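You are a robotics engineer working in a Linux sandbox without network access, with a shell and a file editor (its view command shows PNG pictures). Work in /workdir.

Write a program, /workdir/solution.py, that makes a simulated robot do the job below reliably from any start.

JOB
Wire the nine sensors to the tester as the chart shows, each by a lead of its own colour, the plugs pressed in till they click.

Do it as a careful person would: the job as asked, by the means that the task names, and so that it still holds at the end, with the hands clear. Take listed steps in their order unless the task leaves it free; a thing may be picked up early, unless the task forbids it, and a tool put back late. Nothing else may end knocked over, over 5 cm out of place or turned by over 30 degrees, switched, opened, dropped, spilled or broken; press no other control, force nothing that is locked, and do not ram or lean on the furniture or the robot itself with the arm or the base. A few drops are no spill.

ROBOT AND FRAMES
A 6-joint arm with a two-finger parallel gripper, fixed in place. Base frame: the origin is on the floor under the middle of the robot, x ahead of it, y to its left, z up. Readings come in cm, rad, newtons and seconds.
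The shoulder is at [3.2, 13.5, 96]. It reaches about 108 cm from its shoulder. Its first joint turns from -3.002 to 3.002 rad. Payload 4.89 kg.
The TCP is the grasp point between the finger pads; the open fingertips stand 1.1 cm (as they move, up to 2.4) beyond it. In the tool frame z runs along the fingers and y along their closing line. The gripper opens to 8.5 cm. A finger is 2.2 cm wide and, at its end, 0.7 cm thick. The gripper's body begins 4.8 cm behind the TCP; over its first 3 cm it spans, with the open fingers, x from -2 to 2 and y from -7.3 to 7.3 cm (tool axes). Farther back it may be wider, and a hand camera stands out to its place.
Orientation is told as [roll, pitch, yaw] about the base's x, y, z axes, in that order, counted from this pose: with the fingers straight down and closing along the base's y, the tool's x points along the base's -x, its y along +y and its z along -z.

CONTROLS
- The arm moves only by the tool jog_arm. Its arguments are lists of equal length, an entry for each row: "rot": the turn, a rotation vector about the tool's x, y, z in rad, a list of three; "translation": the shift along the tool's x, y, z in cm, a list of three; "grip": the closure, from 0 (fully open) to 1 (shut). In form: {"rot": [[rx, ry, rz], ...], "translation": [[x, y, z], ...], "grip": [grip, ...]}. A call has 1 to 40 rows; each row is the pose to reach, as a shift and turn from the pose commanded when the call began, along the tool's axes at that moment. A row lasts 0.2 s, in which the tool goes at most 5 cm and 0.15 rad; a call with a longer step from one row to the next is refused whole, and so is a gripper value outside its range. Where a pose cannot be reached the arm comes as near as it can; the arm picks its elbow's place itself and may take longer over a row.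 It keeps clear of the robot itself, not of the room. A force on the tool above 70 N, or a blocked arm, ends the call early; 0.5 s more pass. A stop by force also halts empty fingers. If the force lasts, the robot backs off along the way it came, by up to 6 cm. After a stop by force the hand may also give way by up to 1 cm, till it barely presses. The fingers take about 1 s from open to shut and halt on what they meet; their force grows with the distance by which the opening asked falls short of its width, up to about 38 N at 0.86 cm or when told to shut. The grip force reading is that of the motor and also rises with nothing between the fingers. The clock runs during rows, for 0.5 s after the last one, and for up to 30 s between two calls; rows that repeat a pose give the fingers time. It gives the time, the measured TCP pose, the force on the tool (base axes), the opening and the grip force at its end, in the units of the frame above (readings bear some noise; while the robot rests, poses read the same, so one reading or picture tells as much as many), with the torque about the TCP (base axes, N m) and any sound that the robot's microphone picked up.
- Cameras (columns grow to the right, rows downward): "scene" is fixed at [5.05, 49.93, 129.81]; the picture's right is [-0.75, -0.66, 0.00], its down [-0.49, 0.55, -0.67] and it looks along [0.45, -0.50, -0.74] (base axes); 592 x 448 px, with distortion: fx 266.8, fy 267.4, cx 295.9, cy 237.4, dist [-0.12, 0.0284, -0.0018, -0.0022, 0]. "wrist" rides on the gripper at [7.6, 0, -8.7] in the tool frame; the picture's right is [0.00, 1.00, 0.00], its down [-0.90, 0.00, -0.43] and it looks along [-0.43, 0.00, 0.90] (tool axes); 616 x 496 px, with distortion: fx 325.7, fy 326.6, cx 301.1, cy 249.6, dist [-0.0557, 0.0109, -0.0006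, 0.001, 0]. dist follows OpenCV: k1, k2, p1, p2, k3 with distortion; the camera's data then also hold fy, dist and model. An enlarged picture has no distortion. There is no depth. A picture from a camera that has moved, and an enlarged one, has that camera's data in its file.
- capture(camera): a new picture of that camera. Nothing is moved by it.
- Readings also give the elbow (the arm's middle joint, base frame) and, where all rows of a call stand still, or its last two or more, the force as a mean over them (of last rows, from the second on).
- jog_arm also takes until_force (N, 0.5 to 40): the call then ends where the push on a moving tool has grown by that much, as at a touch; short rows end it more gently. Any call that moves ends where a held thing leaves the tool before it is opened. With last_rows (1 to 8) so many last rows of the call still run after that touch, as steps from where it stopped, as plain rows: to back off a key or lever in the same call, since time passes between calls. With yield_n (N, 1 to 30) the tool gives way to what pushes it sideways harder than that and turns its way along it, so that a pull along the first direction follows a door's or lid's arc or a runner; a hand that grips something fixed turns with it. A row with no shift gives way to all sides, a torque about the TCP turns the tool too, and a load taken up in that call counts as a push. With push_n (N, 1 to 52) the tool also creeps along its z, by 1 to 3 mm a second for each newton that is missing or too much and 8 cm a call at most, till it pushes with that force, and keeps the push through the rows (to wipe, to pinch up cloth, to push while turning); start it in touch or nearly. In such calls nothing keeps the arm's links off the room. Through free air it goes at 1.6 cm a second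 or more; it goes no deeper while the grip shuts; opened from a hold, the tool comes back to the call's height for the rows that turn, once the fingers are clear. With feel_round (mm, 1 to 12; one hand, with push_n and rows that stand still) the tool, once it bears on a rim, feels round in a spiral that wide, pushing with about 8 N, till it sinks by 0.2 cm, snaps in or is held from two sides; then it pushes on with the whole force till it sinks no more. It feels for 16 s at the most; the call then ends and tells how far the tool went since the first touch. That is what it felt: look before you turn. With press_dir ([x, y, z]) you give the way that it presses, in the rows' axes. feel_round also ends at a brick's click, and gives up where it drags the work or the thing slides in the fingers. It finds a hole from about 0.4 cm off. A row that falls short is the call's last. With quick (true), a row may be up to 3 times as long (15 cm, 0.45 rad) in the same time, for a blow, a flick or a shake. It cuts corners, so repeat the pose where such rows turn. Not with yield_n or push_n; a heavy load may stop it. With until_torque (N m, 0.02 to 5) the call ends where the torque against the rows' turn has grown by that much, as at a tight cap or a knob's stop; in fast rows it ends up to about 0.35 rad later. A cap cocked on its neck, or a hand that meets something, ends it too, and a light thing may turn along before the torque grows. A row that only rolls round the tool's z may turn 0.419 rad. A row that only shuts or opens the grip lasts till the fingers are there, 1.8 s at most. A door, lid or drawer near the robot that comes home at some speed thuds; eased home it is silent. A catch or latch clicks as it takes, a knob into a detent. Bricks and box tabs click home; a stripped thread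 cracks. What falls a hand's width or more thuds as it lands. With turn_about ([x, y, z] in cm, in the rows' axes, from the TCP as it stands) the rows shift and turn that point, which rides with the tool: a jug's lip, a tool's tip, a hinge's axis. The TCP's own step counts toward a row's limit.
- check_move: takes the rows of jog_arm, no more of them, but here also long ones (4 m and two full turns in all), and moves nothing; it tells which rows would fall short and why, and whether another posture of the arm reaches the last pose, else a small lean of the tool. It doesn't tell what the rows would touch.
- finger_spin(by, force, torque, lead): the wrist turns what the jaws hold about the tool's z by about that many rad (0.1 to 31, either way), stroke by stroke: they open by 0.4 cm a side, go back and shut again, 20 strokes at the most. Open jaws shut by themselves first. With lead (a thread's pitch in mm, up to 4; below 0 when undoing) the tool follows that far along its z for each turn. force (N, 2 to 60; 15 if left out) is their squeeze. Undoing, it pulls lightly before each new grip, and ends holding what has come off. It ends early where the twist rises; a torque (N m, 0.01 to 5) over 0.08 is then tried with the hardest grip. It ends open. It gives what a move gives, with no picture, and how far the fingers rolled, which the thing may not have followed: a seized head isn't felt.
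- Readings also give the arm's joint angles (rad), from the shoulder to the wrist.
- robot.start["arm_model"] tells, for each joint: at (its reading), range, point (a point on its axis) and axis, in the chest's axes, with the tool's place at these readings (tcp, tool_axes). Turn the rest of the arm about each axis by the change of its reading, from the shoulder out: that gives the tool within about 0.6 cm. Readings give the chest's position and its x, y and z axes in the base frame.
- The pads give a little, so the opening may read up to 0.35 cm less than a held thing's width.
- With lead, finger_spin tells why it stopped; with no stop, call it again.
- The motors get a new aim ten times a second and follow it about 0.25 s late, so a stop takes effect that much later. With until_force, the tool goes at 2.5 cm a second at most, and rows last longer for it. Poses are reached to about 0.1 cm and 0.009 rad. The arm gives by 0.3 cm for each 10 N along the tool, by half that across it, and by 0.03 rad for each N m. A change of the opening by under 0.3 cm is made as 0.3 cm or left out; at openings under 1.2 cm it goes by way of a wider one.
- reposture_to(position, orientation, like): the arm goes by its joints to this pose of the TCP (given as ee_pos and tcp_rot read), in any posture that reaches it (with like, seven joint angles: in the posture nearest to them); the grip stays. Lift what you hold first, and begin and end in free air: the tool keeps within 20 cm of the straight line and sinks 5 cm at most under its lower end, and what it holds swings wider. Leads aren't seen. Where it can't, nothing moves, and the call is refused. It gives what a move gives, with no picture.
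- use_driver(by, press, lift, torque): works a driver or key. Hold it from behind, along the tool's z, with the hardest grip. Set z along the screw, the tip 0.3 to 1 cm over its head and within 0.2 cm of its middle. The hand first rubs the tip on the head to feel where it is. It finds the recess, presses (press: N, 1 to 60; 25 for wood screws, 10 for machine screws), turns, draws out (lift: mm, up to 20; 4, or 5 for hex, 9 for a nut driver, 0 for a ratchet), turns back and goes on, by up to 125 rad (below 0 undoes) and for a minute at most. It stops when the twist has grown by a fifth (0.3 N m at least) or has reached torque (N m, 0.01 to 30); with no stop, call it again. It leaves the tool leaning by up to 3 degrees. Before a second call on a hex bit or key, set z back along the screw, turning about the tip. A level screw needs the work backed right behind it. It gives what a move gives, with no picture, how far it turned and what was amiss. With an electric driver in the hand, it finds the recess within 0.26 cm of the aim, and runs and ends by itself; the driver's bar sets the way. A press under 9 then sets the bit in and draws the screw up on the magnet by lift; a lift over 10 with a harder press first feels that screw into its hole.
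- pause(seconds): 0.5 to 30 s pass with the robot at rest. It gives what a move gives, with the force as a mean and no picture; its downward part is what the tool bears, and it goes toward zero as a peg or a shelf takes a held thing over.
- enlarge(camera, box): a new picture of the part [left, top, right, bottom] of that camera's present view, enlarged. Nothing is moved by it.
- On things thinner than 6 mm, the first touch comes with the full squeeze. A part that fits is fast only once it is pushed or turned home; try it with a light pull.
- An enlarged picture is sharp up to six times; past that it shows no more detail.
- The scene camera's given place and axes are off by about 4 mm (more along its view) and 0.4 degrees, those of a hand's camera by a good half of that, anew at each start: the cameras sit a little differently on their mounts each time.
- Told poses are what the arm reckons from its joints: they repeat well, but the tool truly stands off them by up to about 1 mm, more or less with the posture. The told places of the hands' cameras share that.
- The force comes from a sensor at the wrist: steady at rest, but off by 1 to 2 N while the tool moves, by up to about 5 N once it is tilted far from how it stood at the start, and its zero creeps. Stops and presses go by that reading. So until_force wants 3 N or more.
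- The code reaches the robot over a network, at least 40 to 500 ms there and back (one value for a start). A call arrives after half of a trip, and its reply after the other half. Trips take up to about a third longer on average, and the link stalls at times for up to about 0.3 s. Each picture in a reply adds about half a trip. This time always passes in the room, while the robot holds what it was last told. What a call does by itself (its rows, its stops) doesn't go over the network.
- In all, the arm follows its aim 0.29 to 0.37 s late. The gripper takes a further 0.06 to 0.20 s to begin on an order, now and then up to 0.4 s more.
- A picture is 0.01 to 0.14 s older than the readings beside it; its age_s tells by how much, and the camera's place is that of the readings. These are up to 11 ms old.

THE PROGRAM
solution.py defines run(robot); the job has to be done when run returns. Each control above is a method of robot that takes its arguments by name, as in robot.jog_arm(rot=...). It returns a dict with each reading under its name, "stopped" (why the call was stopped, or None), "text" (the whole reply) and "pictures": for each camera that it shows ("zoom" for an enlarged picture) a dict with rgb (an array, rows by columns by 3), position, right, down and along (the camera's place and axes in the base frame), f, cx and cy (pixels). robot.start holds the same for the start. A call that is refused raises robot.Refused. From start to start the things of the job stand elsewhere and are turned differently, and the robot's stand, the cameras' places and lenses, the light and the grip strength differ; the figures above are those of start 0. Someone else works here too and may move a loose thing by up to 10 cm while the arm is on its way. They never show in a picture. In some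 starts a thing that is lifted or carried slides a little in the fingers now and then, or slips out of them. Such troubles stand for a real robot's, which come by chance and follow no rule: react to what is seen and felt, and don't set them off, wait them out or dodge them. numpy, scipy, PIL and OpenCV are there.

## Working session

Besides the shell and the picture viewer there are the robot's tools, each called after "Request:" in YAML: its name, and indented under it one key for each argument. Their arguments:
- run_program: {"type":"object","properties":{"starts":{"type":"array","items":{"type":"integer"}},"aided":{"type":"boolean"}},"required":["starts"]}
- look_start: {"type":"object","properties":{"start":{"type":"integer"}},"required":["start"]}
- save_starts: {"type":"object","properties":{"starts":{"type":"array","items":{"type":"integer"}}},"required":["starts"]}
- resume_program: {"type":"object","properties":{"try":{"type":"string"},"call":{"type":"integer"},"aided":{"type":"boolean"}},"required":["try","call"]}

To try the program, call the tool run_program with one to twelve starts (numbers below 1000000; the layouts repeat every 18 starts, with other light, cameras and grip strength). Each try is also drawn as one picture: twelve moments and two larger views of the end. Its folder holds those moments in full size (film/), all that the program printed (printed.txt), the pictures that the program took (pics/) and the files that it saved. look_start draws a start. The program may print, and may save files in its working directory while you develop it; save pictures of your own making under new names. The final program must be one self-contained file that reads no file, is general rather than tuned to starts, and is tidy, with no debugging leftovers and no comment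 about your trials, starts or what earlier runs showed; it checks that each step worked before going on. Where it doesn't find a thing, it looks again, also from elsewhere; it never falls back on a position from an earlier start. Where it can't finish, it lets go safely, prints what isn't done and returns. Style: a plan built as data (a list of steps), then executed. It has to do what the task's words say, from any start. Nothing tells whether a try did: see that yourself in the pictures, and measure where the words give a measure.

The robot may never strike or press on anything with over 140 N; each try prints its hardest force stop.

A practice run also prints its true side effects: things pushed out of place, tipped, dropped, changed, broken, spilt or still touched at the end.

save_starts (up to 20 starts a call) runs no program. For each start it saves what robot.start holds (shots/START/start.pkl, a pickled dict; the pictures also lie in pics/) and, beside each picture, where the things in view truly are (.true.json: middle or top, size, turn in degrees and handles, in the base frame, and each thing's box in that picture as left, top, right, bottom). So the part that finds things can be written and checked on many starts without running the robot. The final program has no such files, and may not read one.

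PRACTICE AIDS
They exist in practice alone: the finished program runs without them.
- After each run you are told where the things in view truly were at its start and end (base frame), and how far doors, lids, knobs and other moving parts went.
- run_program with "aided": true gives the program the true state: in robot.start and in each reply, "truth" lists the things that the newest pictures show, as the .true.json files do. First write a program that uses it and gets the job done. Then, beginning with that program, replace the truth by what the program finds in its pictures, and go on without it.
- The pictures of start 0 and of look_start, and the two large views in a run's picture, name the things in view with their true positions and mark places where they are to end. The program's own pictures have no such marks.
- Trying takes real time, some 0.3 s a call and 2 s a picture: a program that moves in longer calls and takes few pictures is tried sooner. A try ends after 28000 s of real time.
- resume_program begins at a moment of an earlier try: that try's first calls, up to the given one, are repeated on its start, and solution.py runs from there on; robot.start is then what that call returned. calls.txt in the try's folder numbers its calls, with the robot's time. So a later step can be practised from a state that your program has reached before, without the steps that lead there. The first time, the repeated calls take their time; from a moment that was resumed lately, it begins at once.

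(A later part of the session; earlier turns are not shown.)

```bash
cd /workdir && ls && wc -l src/* && cat src/i_job.py
```

```text
__pycache__
bak
dev
keep
pics
runs
shots
solution.py
src
start0
tmp
   79 src/a_head.py
  112 src/b_view.py
  121 src/c_rack.py
   65 src/d_chart.py
  312 src/e_plugs.py
  146 src/f_arm.py
  203 src/g_cell.py
  252 src/h_choose.py
  600 src/i_job.py
   22 src/j_run.py
 1912 total
# ---------------------------------------------------------------- the job

ZONES = ((13, 31), (-9, 32), (-12, 0), (-9, -32), (13, -31))     # parts of the bench, behind and left of the sensors
RACK_ZONES = ((4, 11), (4, -11))
ATTEMPTS = 12
PROUD = 0.17      # a plug that stands this far above its seat is not home


@dataclass
class Wire:
    """A line of the chart, with the lead that was taken for it."""
    sensor: int
    socket: int
    lead: Lead | None = None
    lanes: list = field(default_factory=list)         # the ways from the sensor to where the free plug has been laid
    strangers: list = field(default_factory=list)     # the other leads' plugs that lay on the bench the last time
    reach: float = 21.0                               # how far from the sensor the free plug came to lie
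    misses: int = 0                                   # attempts at it since then

    @property
    def lane(self):
        return self.lanes[-1]

    @property
    def colour(self):
        return ROW_COLOURS["sensor"][self.sensor]

    @property
    def ends(self):
        return [("sensor", self.sensor), ("tester", self.socket)]

    def __str__(self):
        return f"{ROW_LABELS['sensor'][self.sensor]}-{ROW_LABELS['tester'][self.socket]}"


class Job:
    def __init__(self, robot):
        self.arm = Arm(robot)
        self.bench = None
        self.held = None          # the plug between the fingers, in the tool's frame
        self.disturbed = []       # where leads were taken up or laid down since the map was last brought up to date
        self.eye_offsets = []     # where the camera saw sockets, from where they were expected
        self.proud = set()        # the sockets whose plugs were seen not to be home
        self.checked = False      # whether nothing was touched since the plugs were last looked at

    # Moving

    def go(self, *goals, **options):
        arrived = self.arm.move(*goals, **options)
        self.check_grip()
        if not arrived:
            say("  STOP", self.arm.force, self.arm.reading["stopped"] and self.arm.reading["stopped"][:60], self.arm.pose[0], np.degrees(self.arm.reading["tcp_rot"]).round())
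            raise Trouble("something is in the way")

    def feel(self, *goals):
        """Go slowly, and give up if the hand or its lead catches on something."""
        self.go(*goals, until_force=7)

    def travel(self, goal):
        way = self.bench.route(self.arm.aim, goal, max(self.arm.opening, self.arm.width))
        (self.feel if self.held else self.go)(*way)

    def check_grip(self):
        if self.held and self.arm.width < 1.1:
            self.held = None
            self.disturbed.append(self.arm.pose[0])
            raise Trouble("the plug slipped out of the fingers")

    def withdraw(self):
        """Open the fingers and take the hand back and up, working it free if a cable hooks it."""
        arm = self.arm
        self.held = None
        arm.set_opening(np.clip(arm.width + 0.8, GRASP_OPENING, WIDE_OPENING))
        ways = [backed((arm.aim[0], arm.aim[1] @ turn([0, tilt, 0])), 4) for tilt in (0, 0.2, -0.2, 0.45, -0.45)]
        position, axes = next(filter(arm.linkage.reaches, ways), arm.aim)
        if position[2] > BENCH_Z + 30:
            return
        arm.move((position, axes), until_force=6)
        ahead = np.cross(UP, axes[:, 1])
        # Each try is a shift forth and aside before the hand rises, and the force at which it gives up.
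        for forth, aside, limit in ((0, 0, 5), (0, 0, 5), (3, 0, 5), (0, 3, 5), (0, -3, 5), (-3, 0, 5), (6, 0, 5),
                                    (-6, 0, 6), (0, 6, 6), (0, -6, 6), (0, 0, 12), (0, 0, 30)):
            low = self.bench.within_reach((position + forth * ahead + aside * axes[:, 1] + UP, axes))
            arm.move(low, self.bench.within_reach(raised(low, 12)), until_force=limit)
            if not arm.reading["stopped"]:
                return
            say("  RETREAT stop", forth, aside, arm.force)
        raise Trouble("the hand is caught")

    def let_go(self):
        """Lower what the hand holds till it rests on something, and take the hand away."""
        if self.held:
            self.disturbed.append(self.arm.aim[0])
            self.arm.move(raised(self.arm.aim, BENCH_Z + 2 - self.arm.aim[0][2]), until_force=6)
        self.withdraw()

    # Looking

    def view_of(self, target, distance, yaw, pitch=0.1):
        """A picture of a place, from the asked side or else from where the arm can go."""
        poses = [viewpoint(target, distance + more, y, p) for more in (0, 6, 12) for y in (yaw, yaw_of(target))
                 for p in (pitch, pitch - 0.2, pitch - 0.4, pitch - 0.6, pitch - 0.8)]
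        pose = next((p for p in poses if self.bench.clearance(p, self.arm.opening, arches=True) > 2), None)
        if pose is None:
            raise Trouble("there is no place to look from")
        self.travel(pose)
        return self.arm.look()

    def find_rack(self):
        """Look from above, first where the scene camera suggests, till both rows of sockets are in view."""
        arm = self.arm
        places = [70 * heading(bearing) + BENCH_Z * UP for bearing in (0, 0.4, 0.8, 0.2, -0.4, -0.8, -0.2)]
        centre = work_centre(View(arm.robot.start["pictures"]["scene"]))
        if centre is not None:
            places = [turn(swing * UP) @ centre for swing in (0, 0.15, -0.15)] + places
        for place in places:
            place = min(np.linalg.norm(place[:2]), 78) * heading(yaw_of(place)) + (BENCH_Z + 7) * UP
            arm.move(viewpoint(place, 42, yaw_of(place), 0))
            view = arm.look()
            rows = find_rows(view)
            if len(rows) == 2 and np.linalg.norm(rows["sensor"].local(rows["tester"].middle)[:2] - [10.5, 0]) < 5:
                return view, rows
        raise Trouble("the sensors and the tester were not found")

    def survey(self):
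        """Measure the sockets, read the chart and map the loose leads."""
        arm = self.arm
        view, rows = self.find_rack()
        views, row = [view], rows["sensor"]
        back, left, _ = row.axes.T
        for swivel in (0, 0.25, -0.25, 0.5):
            for target, distance, yaw, pitch in ((row.middle + 3 * back - 6 * left, 29, -1.0, 0.0),
                                                 (row.middle + 3 * back + 6 * left, 29, 1.0, 0.0),
                                                 (row.middle + 22 * back + 5 * UP, 42, 0.0, -0.6)):
                arm.move(viewpoint(target, distance + 8 * abs(swivel), row.yaw + yaw + swivel, pitch))
                views.append(arm.look())
            try:
                sheet = views[-1]
                self.bench = Bench(arm.linkage, rows, read_chart(sheet, rows["tester"]))
                views += [self.view_of(self.bench.place(*zone, 0), 44, row.yaw, 0.0) for zone in ZONES]
                rows, arm.mount = adjust(views, rows)
                self.bench = Bench(arm.linkage, rows, read_chart(sheet, rows["tester"]))
            except Trouble as trouble:
                print(f"Looking again: {trouble}.")
                continue
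            for view in views[:1] + views[-len(ZONES):]:
                self.bench.update(view)
            return
        raise Trouble("the sockets and the chart could not be measured")

    def look_over(self, place):
        """Bring the map up to date around a place."""
        back, left, _ = self.bench.frame.local(place)
        target = self.bench.place(np.clip(back, -12, 13 if abs(left) > 20 else -8), left, 0)
        self.bench.update(self.view_of(target, 38, self.bench.frame.yaw))

    def measure(self, colour, place, yaw, pitch=0.4, top=2.0):
        """The loose plugs of a colour around a place and up to a height above the bench, seen from two sides."""
        target = np.array([*place[:2], BENCH_Z + top / 2])
        views = [self.view_of(target, 31, yaw + swivel, pitch) for swivel in (0.5, -0.5)]
        return plugs_in_space(views, colour, BENCH_Z + np.arange(0.7, top, 0.4), np.arange(0, min(top / 2, 1.6), 0.25),
                              lambda at: (self.bench.distance(at) > 0.4) & (np.linalg.norm(at - target, axis=-1) < 16))

    def find_lead(self, wire):
        """Choose a loose lead for a wire, searching the bench and the rack if the map has none."""
        bench = self.bench
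        while self.disturbed:
            self.look_over(self.disturbed.pop())
        searches = [(zone, False) for zone in ZONES] + [(zone, True) for zone in ZONES + RACK_ZONES]
        while (lead := choose_lead(bench, wire.sensor)[1]) is None:
            if not searches:
                raise Missing("no lead of that colour can be got at")
            zone, closely = searches.pop(0)
            place = bench.place(*zone, 0)
            if closely:
                bench.loose += self.measure(wire.colour, place, yaw_of(place), -0.4, 11)
            else:
                self.look_over(place)
        return lead

    def find_free_plug(self, wire):
        """The other plug of the lead that is in a wire's sensor, or None."""
        bench = self.bench
        anchor, socket = map(bench.socket, wire.ends)
        lanes = [wire.lane] + [heading(bench.frame.yaw + angle) for angle in (2.2, -2.2)]
        searches = [(anchor + 19 * lane, yaw_of(-lane)) for lane in lanes]
        searches.insert(0 if wire.lead.coiled else 1, (anchor, bench.frame.yaw, -0.6, 11))
        for place, *viewing in searches + [((anchor + socket) / 2, bench.frame.yaw, -0.2, 11)]:
            plugs = [plug for plug in self.measure(wire.colour, place, *viewing)
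                     if np.linalg.norm(plug.tail - anchor) < CABLE and not any(map(plug.matches, wire.strangers))]
            for plug in sorted(plugs, key=lambda plug: np.linalg.norm(plug.centre - place) + 20 * bench.mapped(plug)):
                middle = bench.place(-3, bench.frame.local((anchor + plug.centre) / 2)[1], 0)
                if joined(self.view_of(middle, 42, bench.frame.yaw), plug, seated_plug(wire.colour, anchor)):
                    return plug
                say("  UNJOINED", bench.frame.local(plug.centre))
            # Other cables may hide this one; a single new plug on the lane or by the sensor is the lead's own.
            new = [plug for plug in plugs if not bench.mapped(plug)]
            if len(new) == 1 and any(np.linalg.norm((new[0].centre - anchor - along * wire.lane)[:2]) < 6
                                     for along in (0, 20)):
                return new[0]
        return None

    def see_closely(self, plug):
        seen = plug_up_close(self.arm.look_closely(plug.centre), plug)
        if seen is None:
            raise Trouble("the plug is not where it was")
        return seen

    def inspect(self):
        """Measure how the plug sits in the fingers. Gives the picture, and whether it showed the plug."""
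        arm = self.arm
        view = arm.look_closely(arm.pose[0] + arm.pose[1] @ [-0.4, 0, 2.6])
        seen = gripped_plug(view, arm.pose, self.held, np.pi / 4 * (arm.width > 1.6))
        self.held = seen or self.held
        return view, seen is not None

    # Handling

    def close_on(self, plug):
        """Shut the fingers on a plug. Tells whether they met it."""
        self.arm.set_opening(0.0)
        self.held = plug.seen_from(self.arm.pose) if 1.15 < self.arm.width < 2.1 else None
        return self.held is not None

    def approach(self, plug, wished_lean):
        """Bring the open hand over a loose plug. Gives the plug as it is seen from there, and the grasp for it."""
        arm, bench = self.arm, self.bench
        for _ in range(3):
            grasp = choose_grasp(bench, plug, wished_lean)
            if grasp is None:
                raise Trouble("the hand cannot get at the plug")
            grasp = widened(bench, plug, grasp)
            near, arm.opening = grasp.pose(plug, 2), grasp.opening
            if np.linalg.norm(arm.aim[0] - near[0]) > 4 or np.linalg.norm(turn_between(arm.aim[1], near[1])) > 0.6:
                self.travel(bench.within_reach(raised(near, 6)))
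            self.feel(near)
            seen = self.see_closely(plug)
            say("pick", np.degrees(grasp.lean), grasp.cost, np.linalg.norm(seen.tip - plug.tip), bench.frame.local(seen.centre), seen.way)
            settled, plug = np.linalg.norm([seen.tip - plug.tip, seen.tail - plug.tail]) < 0.8, seen
            if settled:
                break
        return plug, grasp

    def draw_aside(self, plug):
        """Take a plug by its pin and lay it clear of its neighbours. Gives it as it lies there."""
        arm = self.arm
        swivel, shift = choose_pinch(self.bench, plug)
        axes = pinch_pose(plug, swivel)[1]
        self.withdraw()
        self.travel(self.bench.within_reach((plug.centre - 4 * axes[:, 0] + 5 * UP, axes)))
        plug = self.see_closely(plug)
        short, pose = pinch_pose(plug, swivel, 1.3), pinch_pose(plug, swivel)
        arm.set_opening(PIN_OPENING)
        self.feel(raised(short, 2.5), short, pose)
        snap(plug.tip, 60)
        arm.set_opening(0.0)
        say("PINCH", arm.width, shift)
        goal = pose[0] + shift, pose[1]
        self.feel(raised(pose, 2), raised(goal, 2), raised(goal, 0.2))
        snap(plug.tip, 60)
        self.withdraw()
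        return replace(plug, centre=plug.centre + shift)

    def pick(self, plug, wished_lean):
        """Grasp a loose plug and lift it a little. If the fingers find no room beside it, it is drawn aside."""
        arm = self.arm
        for attempt in range(2):
            plug, grasp = self.approach(self.draw_aside(plug) if attempt else plug, wished_lean)
            pose = grasp.pose(plug)
            arm.move(grasp.pose(plug, 1.6), pose, until_force=6)
            if np.linalg.norm(arm.pose[0] - pose[0]) < 0.6 and self.close_on(plug):
                self.feel(grasp.pose(plug, 2))
                return
            say("  MISS", arm.pose[0] - pose[0], arm.width)
        raise Trouble("the fingers did not get hold of the plug")

    def secure(self, wire, wished_lean):
        """See that the held plug sits so that it can be pressed in.

        If it does not, it is set down, and the hand swings round it with the fingers too near for it to turn."""
        arm = self.arm
        if self.inspect()[1] and self.held.fit_to_press:
            return
        plug = self.set_down(wire)
        grasp = choose_grasp(self.bench, plug, wished_lean)
        for _ in range(3 if grasp else 0):
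            leans = np.linspace(arm.linkage.angles(arm.aim)[1], grasp.lean, 4)
            self.held = None
            arm.set_opening(arm.width + 0.45)
            arm.move(*(replace(grasp, lean=lean, opening=arm.opening).pose(plug) for lean in leans), until_force=7)
< truncated lines 315-330 >
        front = bench.place(-11, left, 0)
        # A lead that lies among the sockets has to come straight up, or its plug wedges between them.
        routes = [(bench.place(4, np.clip(left + aside, -20, 20), 0), HANG + 20) for aside in (0, 10, -10)]
        if back < -3 or abs(left) > 23:
            routes.insert(0, (place if back > -11 and abs(left) > 23 else front, HANG + 5))
        for over, height in routes:
            try:
                self.feel(bench.within_reach(raised(arm.aim, 5)),
                          *(hanging_pose(bench, self.held, at, height, yaw) for at in (over, front)))
                return
            except Trouble:
                if self.held is None:
                    raise
                self.feel(raised(arm.aim, -8))
        raise Trouble("the lead is caught")

    def trail(self, touchdown, toward, height, yaw):
        """Set the hanging plug down and draw the lead out from there, coming down to a height."""
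        def hanging(place, level):
            return hanging_pose(self.bench, self.held, place, level, yaw)

        self.go(hanging(touchdown, HANG + 5), eased=True)
        self.go(hanging(touchdown, HANG + 1), hanging(touchdown + (toward - touchdown) / 4, HANG - 4),
                hanging(toward, height), step=2, eased=True)

    def under_cable(self):
        """Roughly where the held lead lies or hangs."""
        arm = self.arm
        return self.held.carried(arm.pose).centre + (LOOP + 1) * heading(arm.linkage.angles(arm.aim)[0])

    def set_down(self, wire):
        """Bring the held plug down where it is easy to grasp, and give it as it lies there."""
        arm, bench = self.arm, self.bench
        if wire.ends[0] in bench.seated:
            side = np.sign(wire.lane @ bench.frame.axes[:, 1])
            place = bench.socket(wire.ends[0]) + bench.frame.axes @ [-11.5, side * np.sqrt(wire.reach ** 2 - 144), 0]
            way = heading(bench.frame.yaw - side * np.radians(74))
        else:
            self.hoist(self.under_cable())
            place, way = choose_spot(bench, self.under_cable())
            self.disturbed.append(place)
            bench.marks.append((place, -5))      # the cable bends at the held end, which then no longer lies well
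            self.trail(place + 22 * way, place + (LOOP + 2) * way, 14, yaw_of(way))
        plug = level_plug(wire.colour, [*place[:2], BENCH_Z + HALF_BODY[0]], -way)
        axes = tool_axes(yaw_of(way), np.clip(self.held.lean, -0.6, 0.85))
        pose = plug.centre - axes @ self.held.centre, axes
        self.travel(raised(pose, 3))
        arm.move(raised(pose, 0.2), until_force=7)
        return plug

    def in_hole(self):
        """Whether the held plug's pin stands in a hole, as told by a small move aside."""
        arm = self.arm
        arm.move(arm.pose)
        (position, axes), force = arm.aim, arm.force
        arm.move((position + 0.4 * axes[:, 1], axes))
        resistance = (force - arm.force) @ axes[:, 1]
        say("  HOLE", resistance)
        arm.move((position, axes))
        return resistance > 4

    def push_shoulder(self, mouth):
        """Push the plug in a socket on with the fingertips behind its body, which bears more than a grip does.

        If it does not click, it ends gripped as usual."""
        arm, axes = self.arm, self.arm.aim[1]
        held, self.held = plug_in_hand(self.held.colour, self.held.lean), None
        shoulder = mouth + 2 * HALF_BODY[2] * UP - axes @ PAD_CORNER, axes
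        arm.set_opening(2.0)
        arm.move(raised(shoulder, 0.8), until_force=10)
        arm.set_opening(0.3)
        for beyond in (1.3, 2.1):
            if not arm.clicked:
                arm.move(raised(shoulder, -beyond), step=0.25)
                say("  SHOULDER", arm.width, (arm.pose[0] - shoulder[0]), arm.force, arm.clicked)
        snap(mouth, 80)
        arm.move(raised(shoulder, 0.3))
        if not arm.clicked:
            pose = mouth - 0.7 * PIN * UP - axes @ held.tip, axes
            arm.set_opening(GRASP_OPENING)
            arm.move(pose, until_force=10)
            if not self.close_on(held.carried(pose)):
                self.disturbed.append(mouth)
                raise Trouble("the plug fell out of the socket")

    def push_home(self, mouth):
        """Push the held plug down into the socket under it. Tells whether it clicked."""
        def depth():
            say("  push", 0.3, self.held.carried(arm.pose).tip - mouth, arm.force, arm.clicked)
            return (mouth - self.held.carried(arm.pose).tip)[2]

        arm = self.arm
        arm.clicked = False
        flush = arm.aim[0] + mouth - self.held.carried(arm.pose).tip, arm.aim[1]
        # The first push only feels for the hole.
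        arm.move(raised(flush, 0.3), raised(flush, -PIN - 0.3), step=0.25, until_force=10)
        if (sunk := depth()) > 0 and not arm.clicked:
            arm.move(raised(flush, -sunk), raised(flush, -PIN - 1.2), step=0.25, until_force=35)
            if depth() > 0.45 and not arm.clicked and self.in_hole() and not arm.clicked:
                self.push_shoulder(mouth)
        if self.held:
            self.go(raised(arm.pose, -0.05 if arm.clicked else 2), step=1)
        return arm.clicked

    def press(self, end, yaw):
        """Bring the held plug down on a socket, press it in till it clicks, and let go."""
        def over(*places):
            poses = [upright_pose(self.held, socket + out * outward + height * UP, yaw) for out, height in places]
            return [pose for pose in poses[:-1] if bench.clearance(pose, arm.width, fingers=False) > 0.3] + poses[-1:]

        arm, bench = self.arm, self.bench
        socket, frame = bench.socket(end), turn(yaw * UP)
        # Coming in low and from outside the rows, the hand pushes other cables aside instead of down on the socket.
        outward, offset = (-bench.frame.axes[:, 0], 4) if end[0] == "sensor" else (bench.frame.axes[:, 0], 0)
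        # In further attempts the pin first sweeps the socket's top clear of them.
        for attempt, miss in enumerate(((0, 0), (0, 0), (0.2, 0), (-0.2, 0), (0, 0.2), (0, -0.2)), end in self.proud):
            if attempt:
                self.feel(*over((0, 1.5), (offset, 5)))
            if not (self.inspect()[1] or attempt == 0) or not self.held.fit_to_press:
                raise Trouble("the plug has slid in the fingers")
            if attempt:
                arm.move(*over((3.5, 5), (3.5, 0.3), (-2, 0.3), (0, 0.3)), until_force=6)
                self.go(*over((0, 1.2)), step=1)
            else:
                self.feel(*over((offset, 5), (offset, 1.2), (0, 1.2)))
            view, _ = self.inspect()
            pixel = eye_pixel(view, socket, end[0], self.held.colour)
            if pixel is not None:
                self.eye_offsets.append((view.at_height(pixel, socket[2]) - socket) @ frame)
            mouth = socket + frame @ (np.median(self.eye_offsets[-3:] or [np.zeros(3)], 0) + [*miss, 0])
            arm.move(upright_pose(self.held, mouth + 0.5 * UP, yaw), until_force=10)
            if self.push_home(mouth):
                bench.seated[end] = yaw
                self.proud.discard(end)
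                self.withdraw()
                return
            snap(socket)
        raise Trouble("the plug did not click")

    def grip_seated(self, end):
        """Shut the fingers on the plug in a socket. Tells whether it is still there."""
        arm, bench = self.arm, self.bench
        socket, held = bench.socket(end), plug_in_hand(ROW_COLOURS[end[0]][end[1]], 1.05)
        others = copy.copy(bench)
        others.seated = {other: yaw for other, yaw in bench.seated.items() if other != end}
        pose = upright_pose(held, socket - PIN * UP, choose_yaw(others, held, end, bench.seated[end])[1])
        behind = backed(pose, 4)
        arm.opening = GRASP_OPENING
        self.travel(bench.within_reach(raised(behind, 12)))
        self.feel(behind, pose)
        if not self.close_on(held.carried(pose)):
            del bench.seated[end]
        return self.held is not None

    def unplug(self, end):
        if not self.grip_seated(end):
            raise Trouble("the plug is no longer in its socket")
        del self.bench.seated[end]
        self.go(raised(self.arm.aim, 3), step=0.3)

    # Steps

    def plug_sensor(self, wire, place, lane=None, yaw=None):
        """Lift the held lead off a place, lay its free plug on a lane and press the held one into the sensor."""
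        bench = self.bench
        socket = bench.socket(wire.ends[0])
        if lane is None:
            _, lane, yaw = choose_lane(bench, wire.sensor, wire.lead, wire.lanes)
        wire.lanes.append(lane)
        wire.strangers, wire.misses = list(bench.loose), 0
        self.hoist(place)
        self.disturbed.append(socket + 20 * lane)
        length = min(28, -17.5 / (lane @ bench.frame.axes[:, 0]))
        slant = wrap(yaw_of(lane) - bench.frame.yaw)
        laying = bench.frame.yaw + np.sign(slant) * max(abs(slant) - 0.33, abs(yaw - bench.frame.yaw))
        self.trail(socket + length * lane, socket + 0.43 * length * lane, 15, laying)
        _, yaw = choose_yaw(bench, self.held, wire.ends[0], yaw)
        self.press(wire.ends[0], yaw)
        say("  yaw", np.degrees(yaw - bench.frame.yaw), "lane", np.degrees(wrap(yaw_of(wire.lane) - bench.frame.yaw)))

    def plug_tester(self, wire, plug):
        """Bring the free plug of the sensor's lead over the sensors and press it into the tester."""
        arm, bench = self.arm, self.bench
        anchor, socket = map(bench.socket, wire.ends)
        if not wire.misses:
            wire.reach = np.clip(np.linalg.norm((plug.centre - anchor)[:2]) + 2, 16, 21)
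        wire.misses += 1
        self.pick(plug, 50)
        self.secure(wire, 50)
        start = arm.linkage.angles(arm.aim)[0]
        homeward = yaw_of(socket - anchor) + np.copysign(np.pi, start - bench.frame.yaw)
        _, yaw = choose_yaw(bench, self.held, wire.ends[1], homeward)
        say("  yaw", np.degrees(yaw - bench.frame.yaw), "cost", _)
        halfway = np.array([*(anchor + arm.aim[0])[:2] / 2, socket[2] + 13])
        self.feel(raised(arm.aim, 2), upright_pose(self.held, halfway, (start + yaw) / 2),
                  bench.within_reach(upright_pose(self.held, socket + 13 * UP, yaw)))
        self.press(wire.ends[1], yaw)

    def lay_anew(self, wire, plug):
        """Take a lead out of its sensor to lay its free plug, which is None if it was not found, in a better place."""
        bench, end = self.bench, wire.ends[0]
        laid_badly = plug and not wire.misses and bench.frame.local(plug.centre)[0] > -8
        # Two corrections of a lane are tried, and then another lane.
        lane = correct_lane(bench, end, wire.lane, plug) if laid_badly and len(wire.lanes) % 3 else ()
        self.unplug(end)
        say("UNPLUGGED")
        self.plug_sensor(wire, plug.centre if plug else self.under_cable(), *lane)

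    def press_anew(self, end):
        """Lift a plug that is not home, which may be for a cable under it, and press it in again."""
        self.unplug(end)
        self.press(end, self.arm.linkage.angles(self.arm.aim)[0])

    def advance(self, wire):
        """Bring a wire one step on, from whatever state its lead is in."""
        bench = self.bench
        sensor, socket = wire.ends
        self.checked = False
        if sensor in bench.seated and socket in bench.seated:
            self.press_anew(sensor if sensor in self.proud else socket)
            return
        if sensor in bench.seated:
            plug = self.find_free_plug(wire)
            say_mate(bench, wire, plug)
            if plug and wire.misses < 3 and choose_grasp(bench, plug):
                self.plug_tester(wire, plug)
            else:
                self.lay_anew(wire, plug)
            return
        if socket in bench.seated:
            self.unplug(socket)
        else:
            wire.lead = self.find_lead(wire)
            say("WIRE", wire, "curl", wire.lead.curl, wire.lead.coiled)
            self.disturbed.append(wire.lead.plug.centre)
            bench.marks.append((wire.lead.plug.centre, 3))
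            bench.take(replace(wire.lead, mate=None))
            self.pick(wire.lead.plug, 60)
            bench.take(wire.lead)
            self.secure(wire, 60)
        self.plug_sensor(wire, self.under_cable())

    def is_wired(self, wire):
        return all(end in self.bench.seated and end not in self.proud for end in wire.ends)

    def connect(self, wire):
        """Wire one sensor to its socket."""
        bench = self.bench
        bench.marks.clear()
        for _ in range(ATTEMPTS):
            try:
                if self.arm.latched < len(bench.seated):
                    self.check()
                if self.is_wired(wire):
                    return
                self.advance(wire)
            except Missing:
                raise
            except Trouble as trouble:
                print(f"Another attempt at {wire}: {trouble}.")
                snap(self.arm.pose[0])
                if self.held and wire.ends[1] not in bench.seated:
                    with contextlib.suppress(Trouble):
                        self.set_down(wire)
                self.let_go()
        raise Trouble("it did not work in several attempts")

    def check(self):
        """Measure from several sides whether each plug is home. Feel for the hidden ones, and push them.

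        So are the others pushed, the highest first, while more were heard to come out than are known to have."""
        arm, bench = self.arm, self.bench
        if self.checked and arm.latched >= len(bench.seated):
            return
        views = [self.view_of(bench.place(5, left, 9), 30, bench.frame.yaw + swivel, pitch)
                 for swivel, pitch, left in itertools.product((0.7, 0, -0.7), (-0.95, -0.5), (9, -9))]
        rises = {end: rise_of(views, seated_plug(ROW_COLOURS[end[0]][end[1]], bench.socket(end)))
                 for end in bench.seated}
        say("RISES", *(f"{k[0]}{i + 1}:{r:.2f}" for (k, i), r in sorted(rises.items()) if r > 0.08))
        self.proud, self.checked = {end for end, rise in rises.items() if PROUD < rise < np.inf}, True
        for end in sorted(rises, key=rises.get, reverse=True):
            if rises[end] == np.inf or arm.latched < len(bench.seated):
                say("RESEAT", end, arm.latched, len(bench.seated))
                with contextlib.suppress(Trouble):
                    if self.grip_seated(end):
                        self.go(raised(arm.aim, -1.2), arm.aim, step=0.25)
                self.withdraw()
        if arm.latched < len(bench.seated) and not self.proud:
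            print("A plug was heard to come out, but was not found.")
        arm.latched = len(bench.seated)

    def park(self):
        self.let_go()
        self.travel((self.bench.place(-18, 0, 32), tool_axes(self.bench.frame.yaw)))
```

```bash
cd /workdir && cat src/a_head.py src/j_run.py && cat dev/final.py dev/build.sh && ls dev tmp keep bak
```

```text
"""Wire nine sensors to a tester with patch leads, as the chart behind the tester shows.

The wrist camera surveys the sockets and reads the chart. For each line of the chart the robot then
takes a lead of that colour by one plug, lays the other plug down in front of the sensors, presses the
first into the sensor, picks the second up and presses it into the tester.

Units are cm, rad and N. A pose is a pair (position, rotation matrix) in the base frame.
"""
import contextlib
import copy
import itertools
from dataclasses import dataclass, field, replace

import cv2
import numpy as np
from scipy import ndimage, optimize
from scipy.spatial.transform import Rotation

UP = np.array([0.0, 0.0, 1.0])
TOOL_DOWN = np.diag([-1.0, 1.0, -1.0])

# The things of the job.
COLOURS = ("red", "yellow", "blue")
ROW_COLOURS = {"sensor": COLOURS * 3, "tester": tuple(c for c in COLOURS for _ in range(3))}
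ROW_LABELS = {"sensor": "123456789", "tester": "ABCDEFGHJ"}
ROW_HEIGHT = {"sensor": 6.7, "tester": 7.0}      # socket mouths above the bench
EYE_RADIUS = {"sensor": 0.35, "tester": 0.7}     # uncoloured middle of a socket's coloured ring
PITCH = 4.0
BENCH_Z = 74.0
HALF_BODY = np.array([0.7, 0.7, 1.4])            # a plug's body; its z points to the pin
BODY_ROUNDING = 0.2
PIN = 1.0
BOOT = 1.0
CABLE = 29.0

# The hand.
PAD_CORNER = np.array([1.1, 0.0, 2.4])           # a fingertip's corner on the camera's side
FINGER = 0.7                                     # a fingertip's thickness
FULL_OPENING = 8.5


class Trouble(Exception):
    """A step did not work."""


class Missing(Trouble):
    """A thing was not found in a search of the whole bench."""


def unit(v):
    v = np.asarray(v, float)
    return v / np.linalg.norm(v, axis=-1, keepdims=True)


def turn(vector):
    return cv2.Rodrigues(np.asarray(vector, float))[0]


def turn_between(a, b):
    """The rotation vector, in the axes of a, that turns a into b."""
    return Rotation.from_matrix(a.T @ b).as_rotvec()


def heading(yaw):
    return np.array([np.cos(yaw), np.sin(yaw), 0.0])


def yaw_of(v):
    return float(np.arctan2(v[1], v[0]))


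def wrap(angle):
    return (angle + np.pi) % (2 * np.pi) - np.pi


def tool_axes(yaw, pitch=0.0, roll=0.0):
    return Rotation.from_euler("xyz", [roll, pitch, yaw]).as_matrix() @ TOOL_DOWN




def run(robot):
    job = Job(robot)
    try:
        job.survey()
    except Trouble as trouble:
        print(f"Nothing is wired: {trouble}.")
        return

    wires = [Wire(sensor, job.bench.chart.wiring[sensor]) for sensor in choose_order(job.bench)]
    wiring = [(f"Wiring {wire}", job.connect, wire) for wire in wires]
    # The later rounds only make good what failed or what the check found loose.
    plan = [*wiring, ("Checking the plugs", job.check)] * 3 + [("Parking", job.park)]
    for name, action, *arguments in plan:
        try:
            action(*arguments)
        except Trouble as trouble:
            print(f"{name}: {trouble}.")

    undone = [str(wire) for wire in wires if not job.is_wired(wire)]
    print(f"Not wired: {', '.join(undone)}." if undone else "All nine sensors are wired.")
import glob,re
s=''.join(open(f).read() for f in sorted(glob.glob('/workdir/src/*.py')))
s=''.join(l for l in s.splitlines(True) if not re.match(r'\s*(say|snap|say_mate)\(',l))
s=re.sub(r'\n{4,}','\n\n\n',s).rstrip()+'\n'
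open('/workdir/solution.py','w').write(s)
cd /workdir; cat src/*.py dev/log.py dev/say.py dev/${1:-tail}.py > solution.py; python3 dev/lint.py
bak:
ctx3
ctx4
final_a.py
r018
r019
r021
r022
r024

dev:
audit.py
base.py
brief.py
build.sh
cam.py
cases.py
env.py
exp1.py
fin.py
final.py
lint.py
log.py
mkres.py
mock.py
mont.py
odd.py
say.py
seat.py
tail.py
tail_check.py
tail_exp.py
tail_res.py
tail_survey.py

keep:
024_start24
024_start30
024_start33
024_start34
025_start109
025_start111
025_start118
025_start119
027_start119
028_start119
029_start119
030_start119

tmp:
P.pkl
a.png
a.py
all_scene0.png
all_scene1.png
all_wrist0.png
all_wrist1.png
bench0.pkl
bench1.pkl
bench2.pkl
bench3.pkl
bench4.pkl
bench5.pkl
bench6.pkl
bench7.pkl
bench8.pkl
body1.py
body2.py
body3.py
body4.py
c0.py
c1.py
c2.py
c3.py
c4.py
cal.pkl
cal_007_start0.pkl
cal_007_start1.pkl
cal_007_start3.pkl
cal_007_start4.pkl
cal_010_start0.pkl
cal_010_start1.pkl
cal_010_start3.pkl
cal_010_start4.pkl
cal_011_start4.pkl
cal_016_start0.pkl
cal_016_start10.pkl
cal_016_start17.pkl
cal_016_start9.pkl
cal_018_start1.pkl
cal_018_start14.pkl
cal_018_start16.pkl
cal_018_start17.pkl
cal_018_start2.pkl
cal_018_start3.pkl
cal_018_start7.pkl
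cal_018_start9.pkl
cal_019_start10.pkl
cal_019_start11.pkl
cal_019_start2.pkl
cal_019_start7.pkl
ch.py
e1.py
e2.py
e3.py
e4.py
e5.py
e6.py
e7.py
ed.py
hs.py
ih.py
inhand.pkl
m.png
m1.py
m2.png
m2.py
m3.png
mock0
mock0.txt
mock10
mock11
mock11.txt
mock12
mock13
mock13.txt
mock15
mock16
mock17
mock4
mock5
mock5.txt
mock6
mock9
ms.py
my.py
o1
o2
o3
o4
s1.py
s2.py
s3.py
t.py
t1.py
t2.py
t3.py
t4.py
t9.py
tw.py
v1.py
v2.py
v3.py
v4.py
v5.py
v6.py
v7.py
v8.py
v9.py
```

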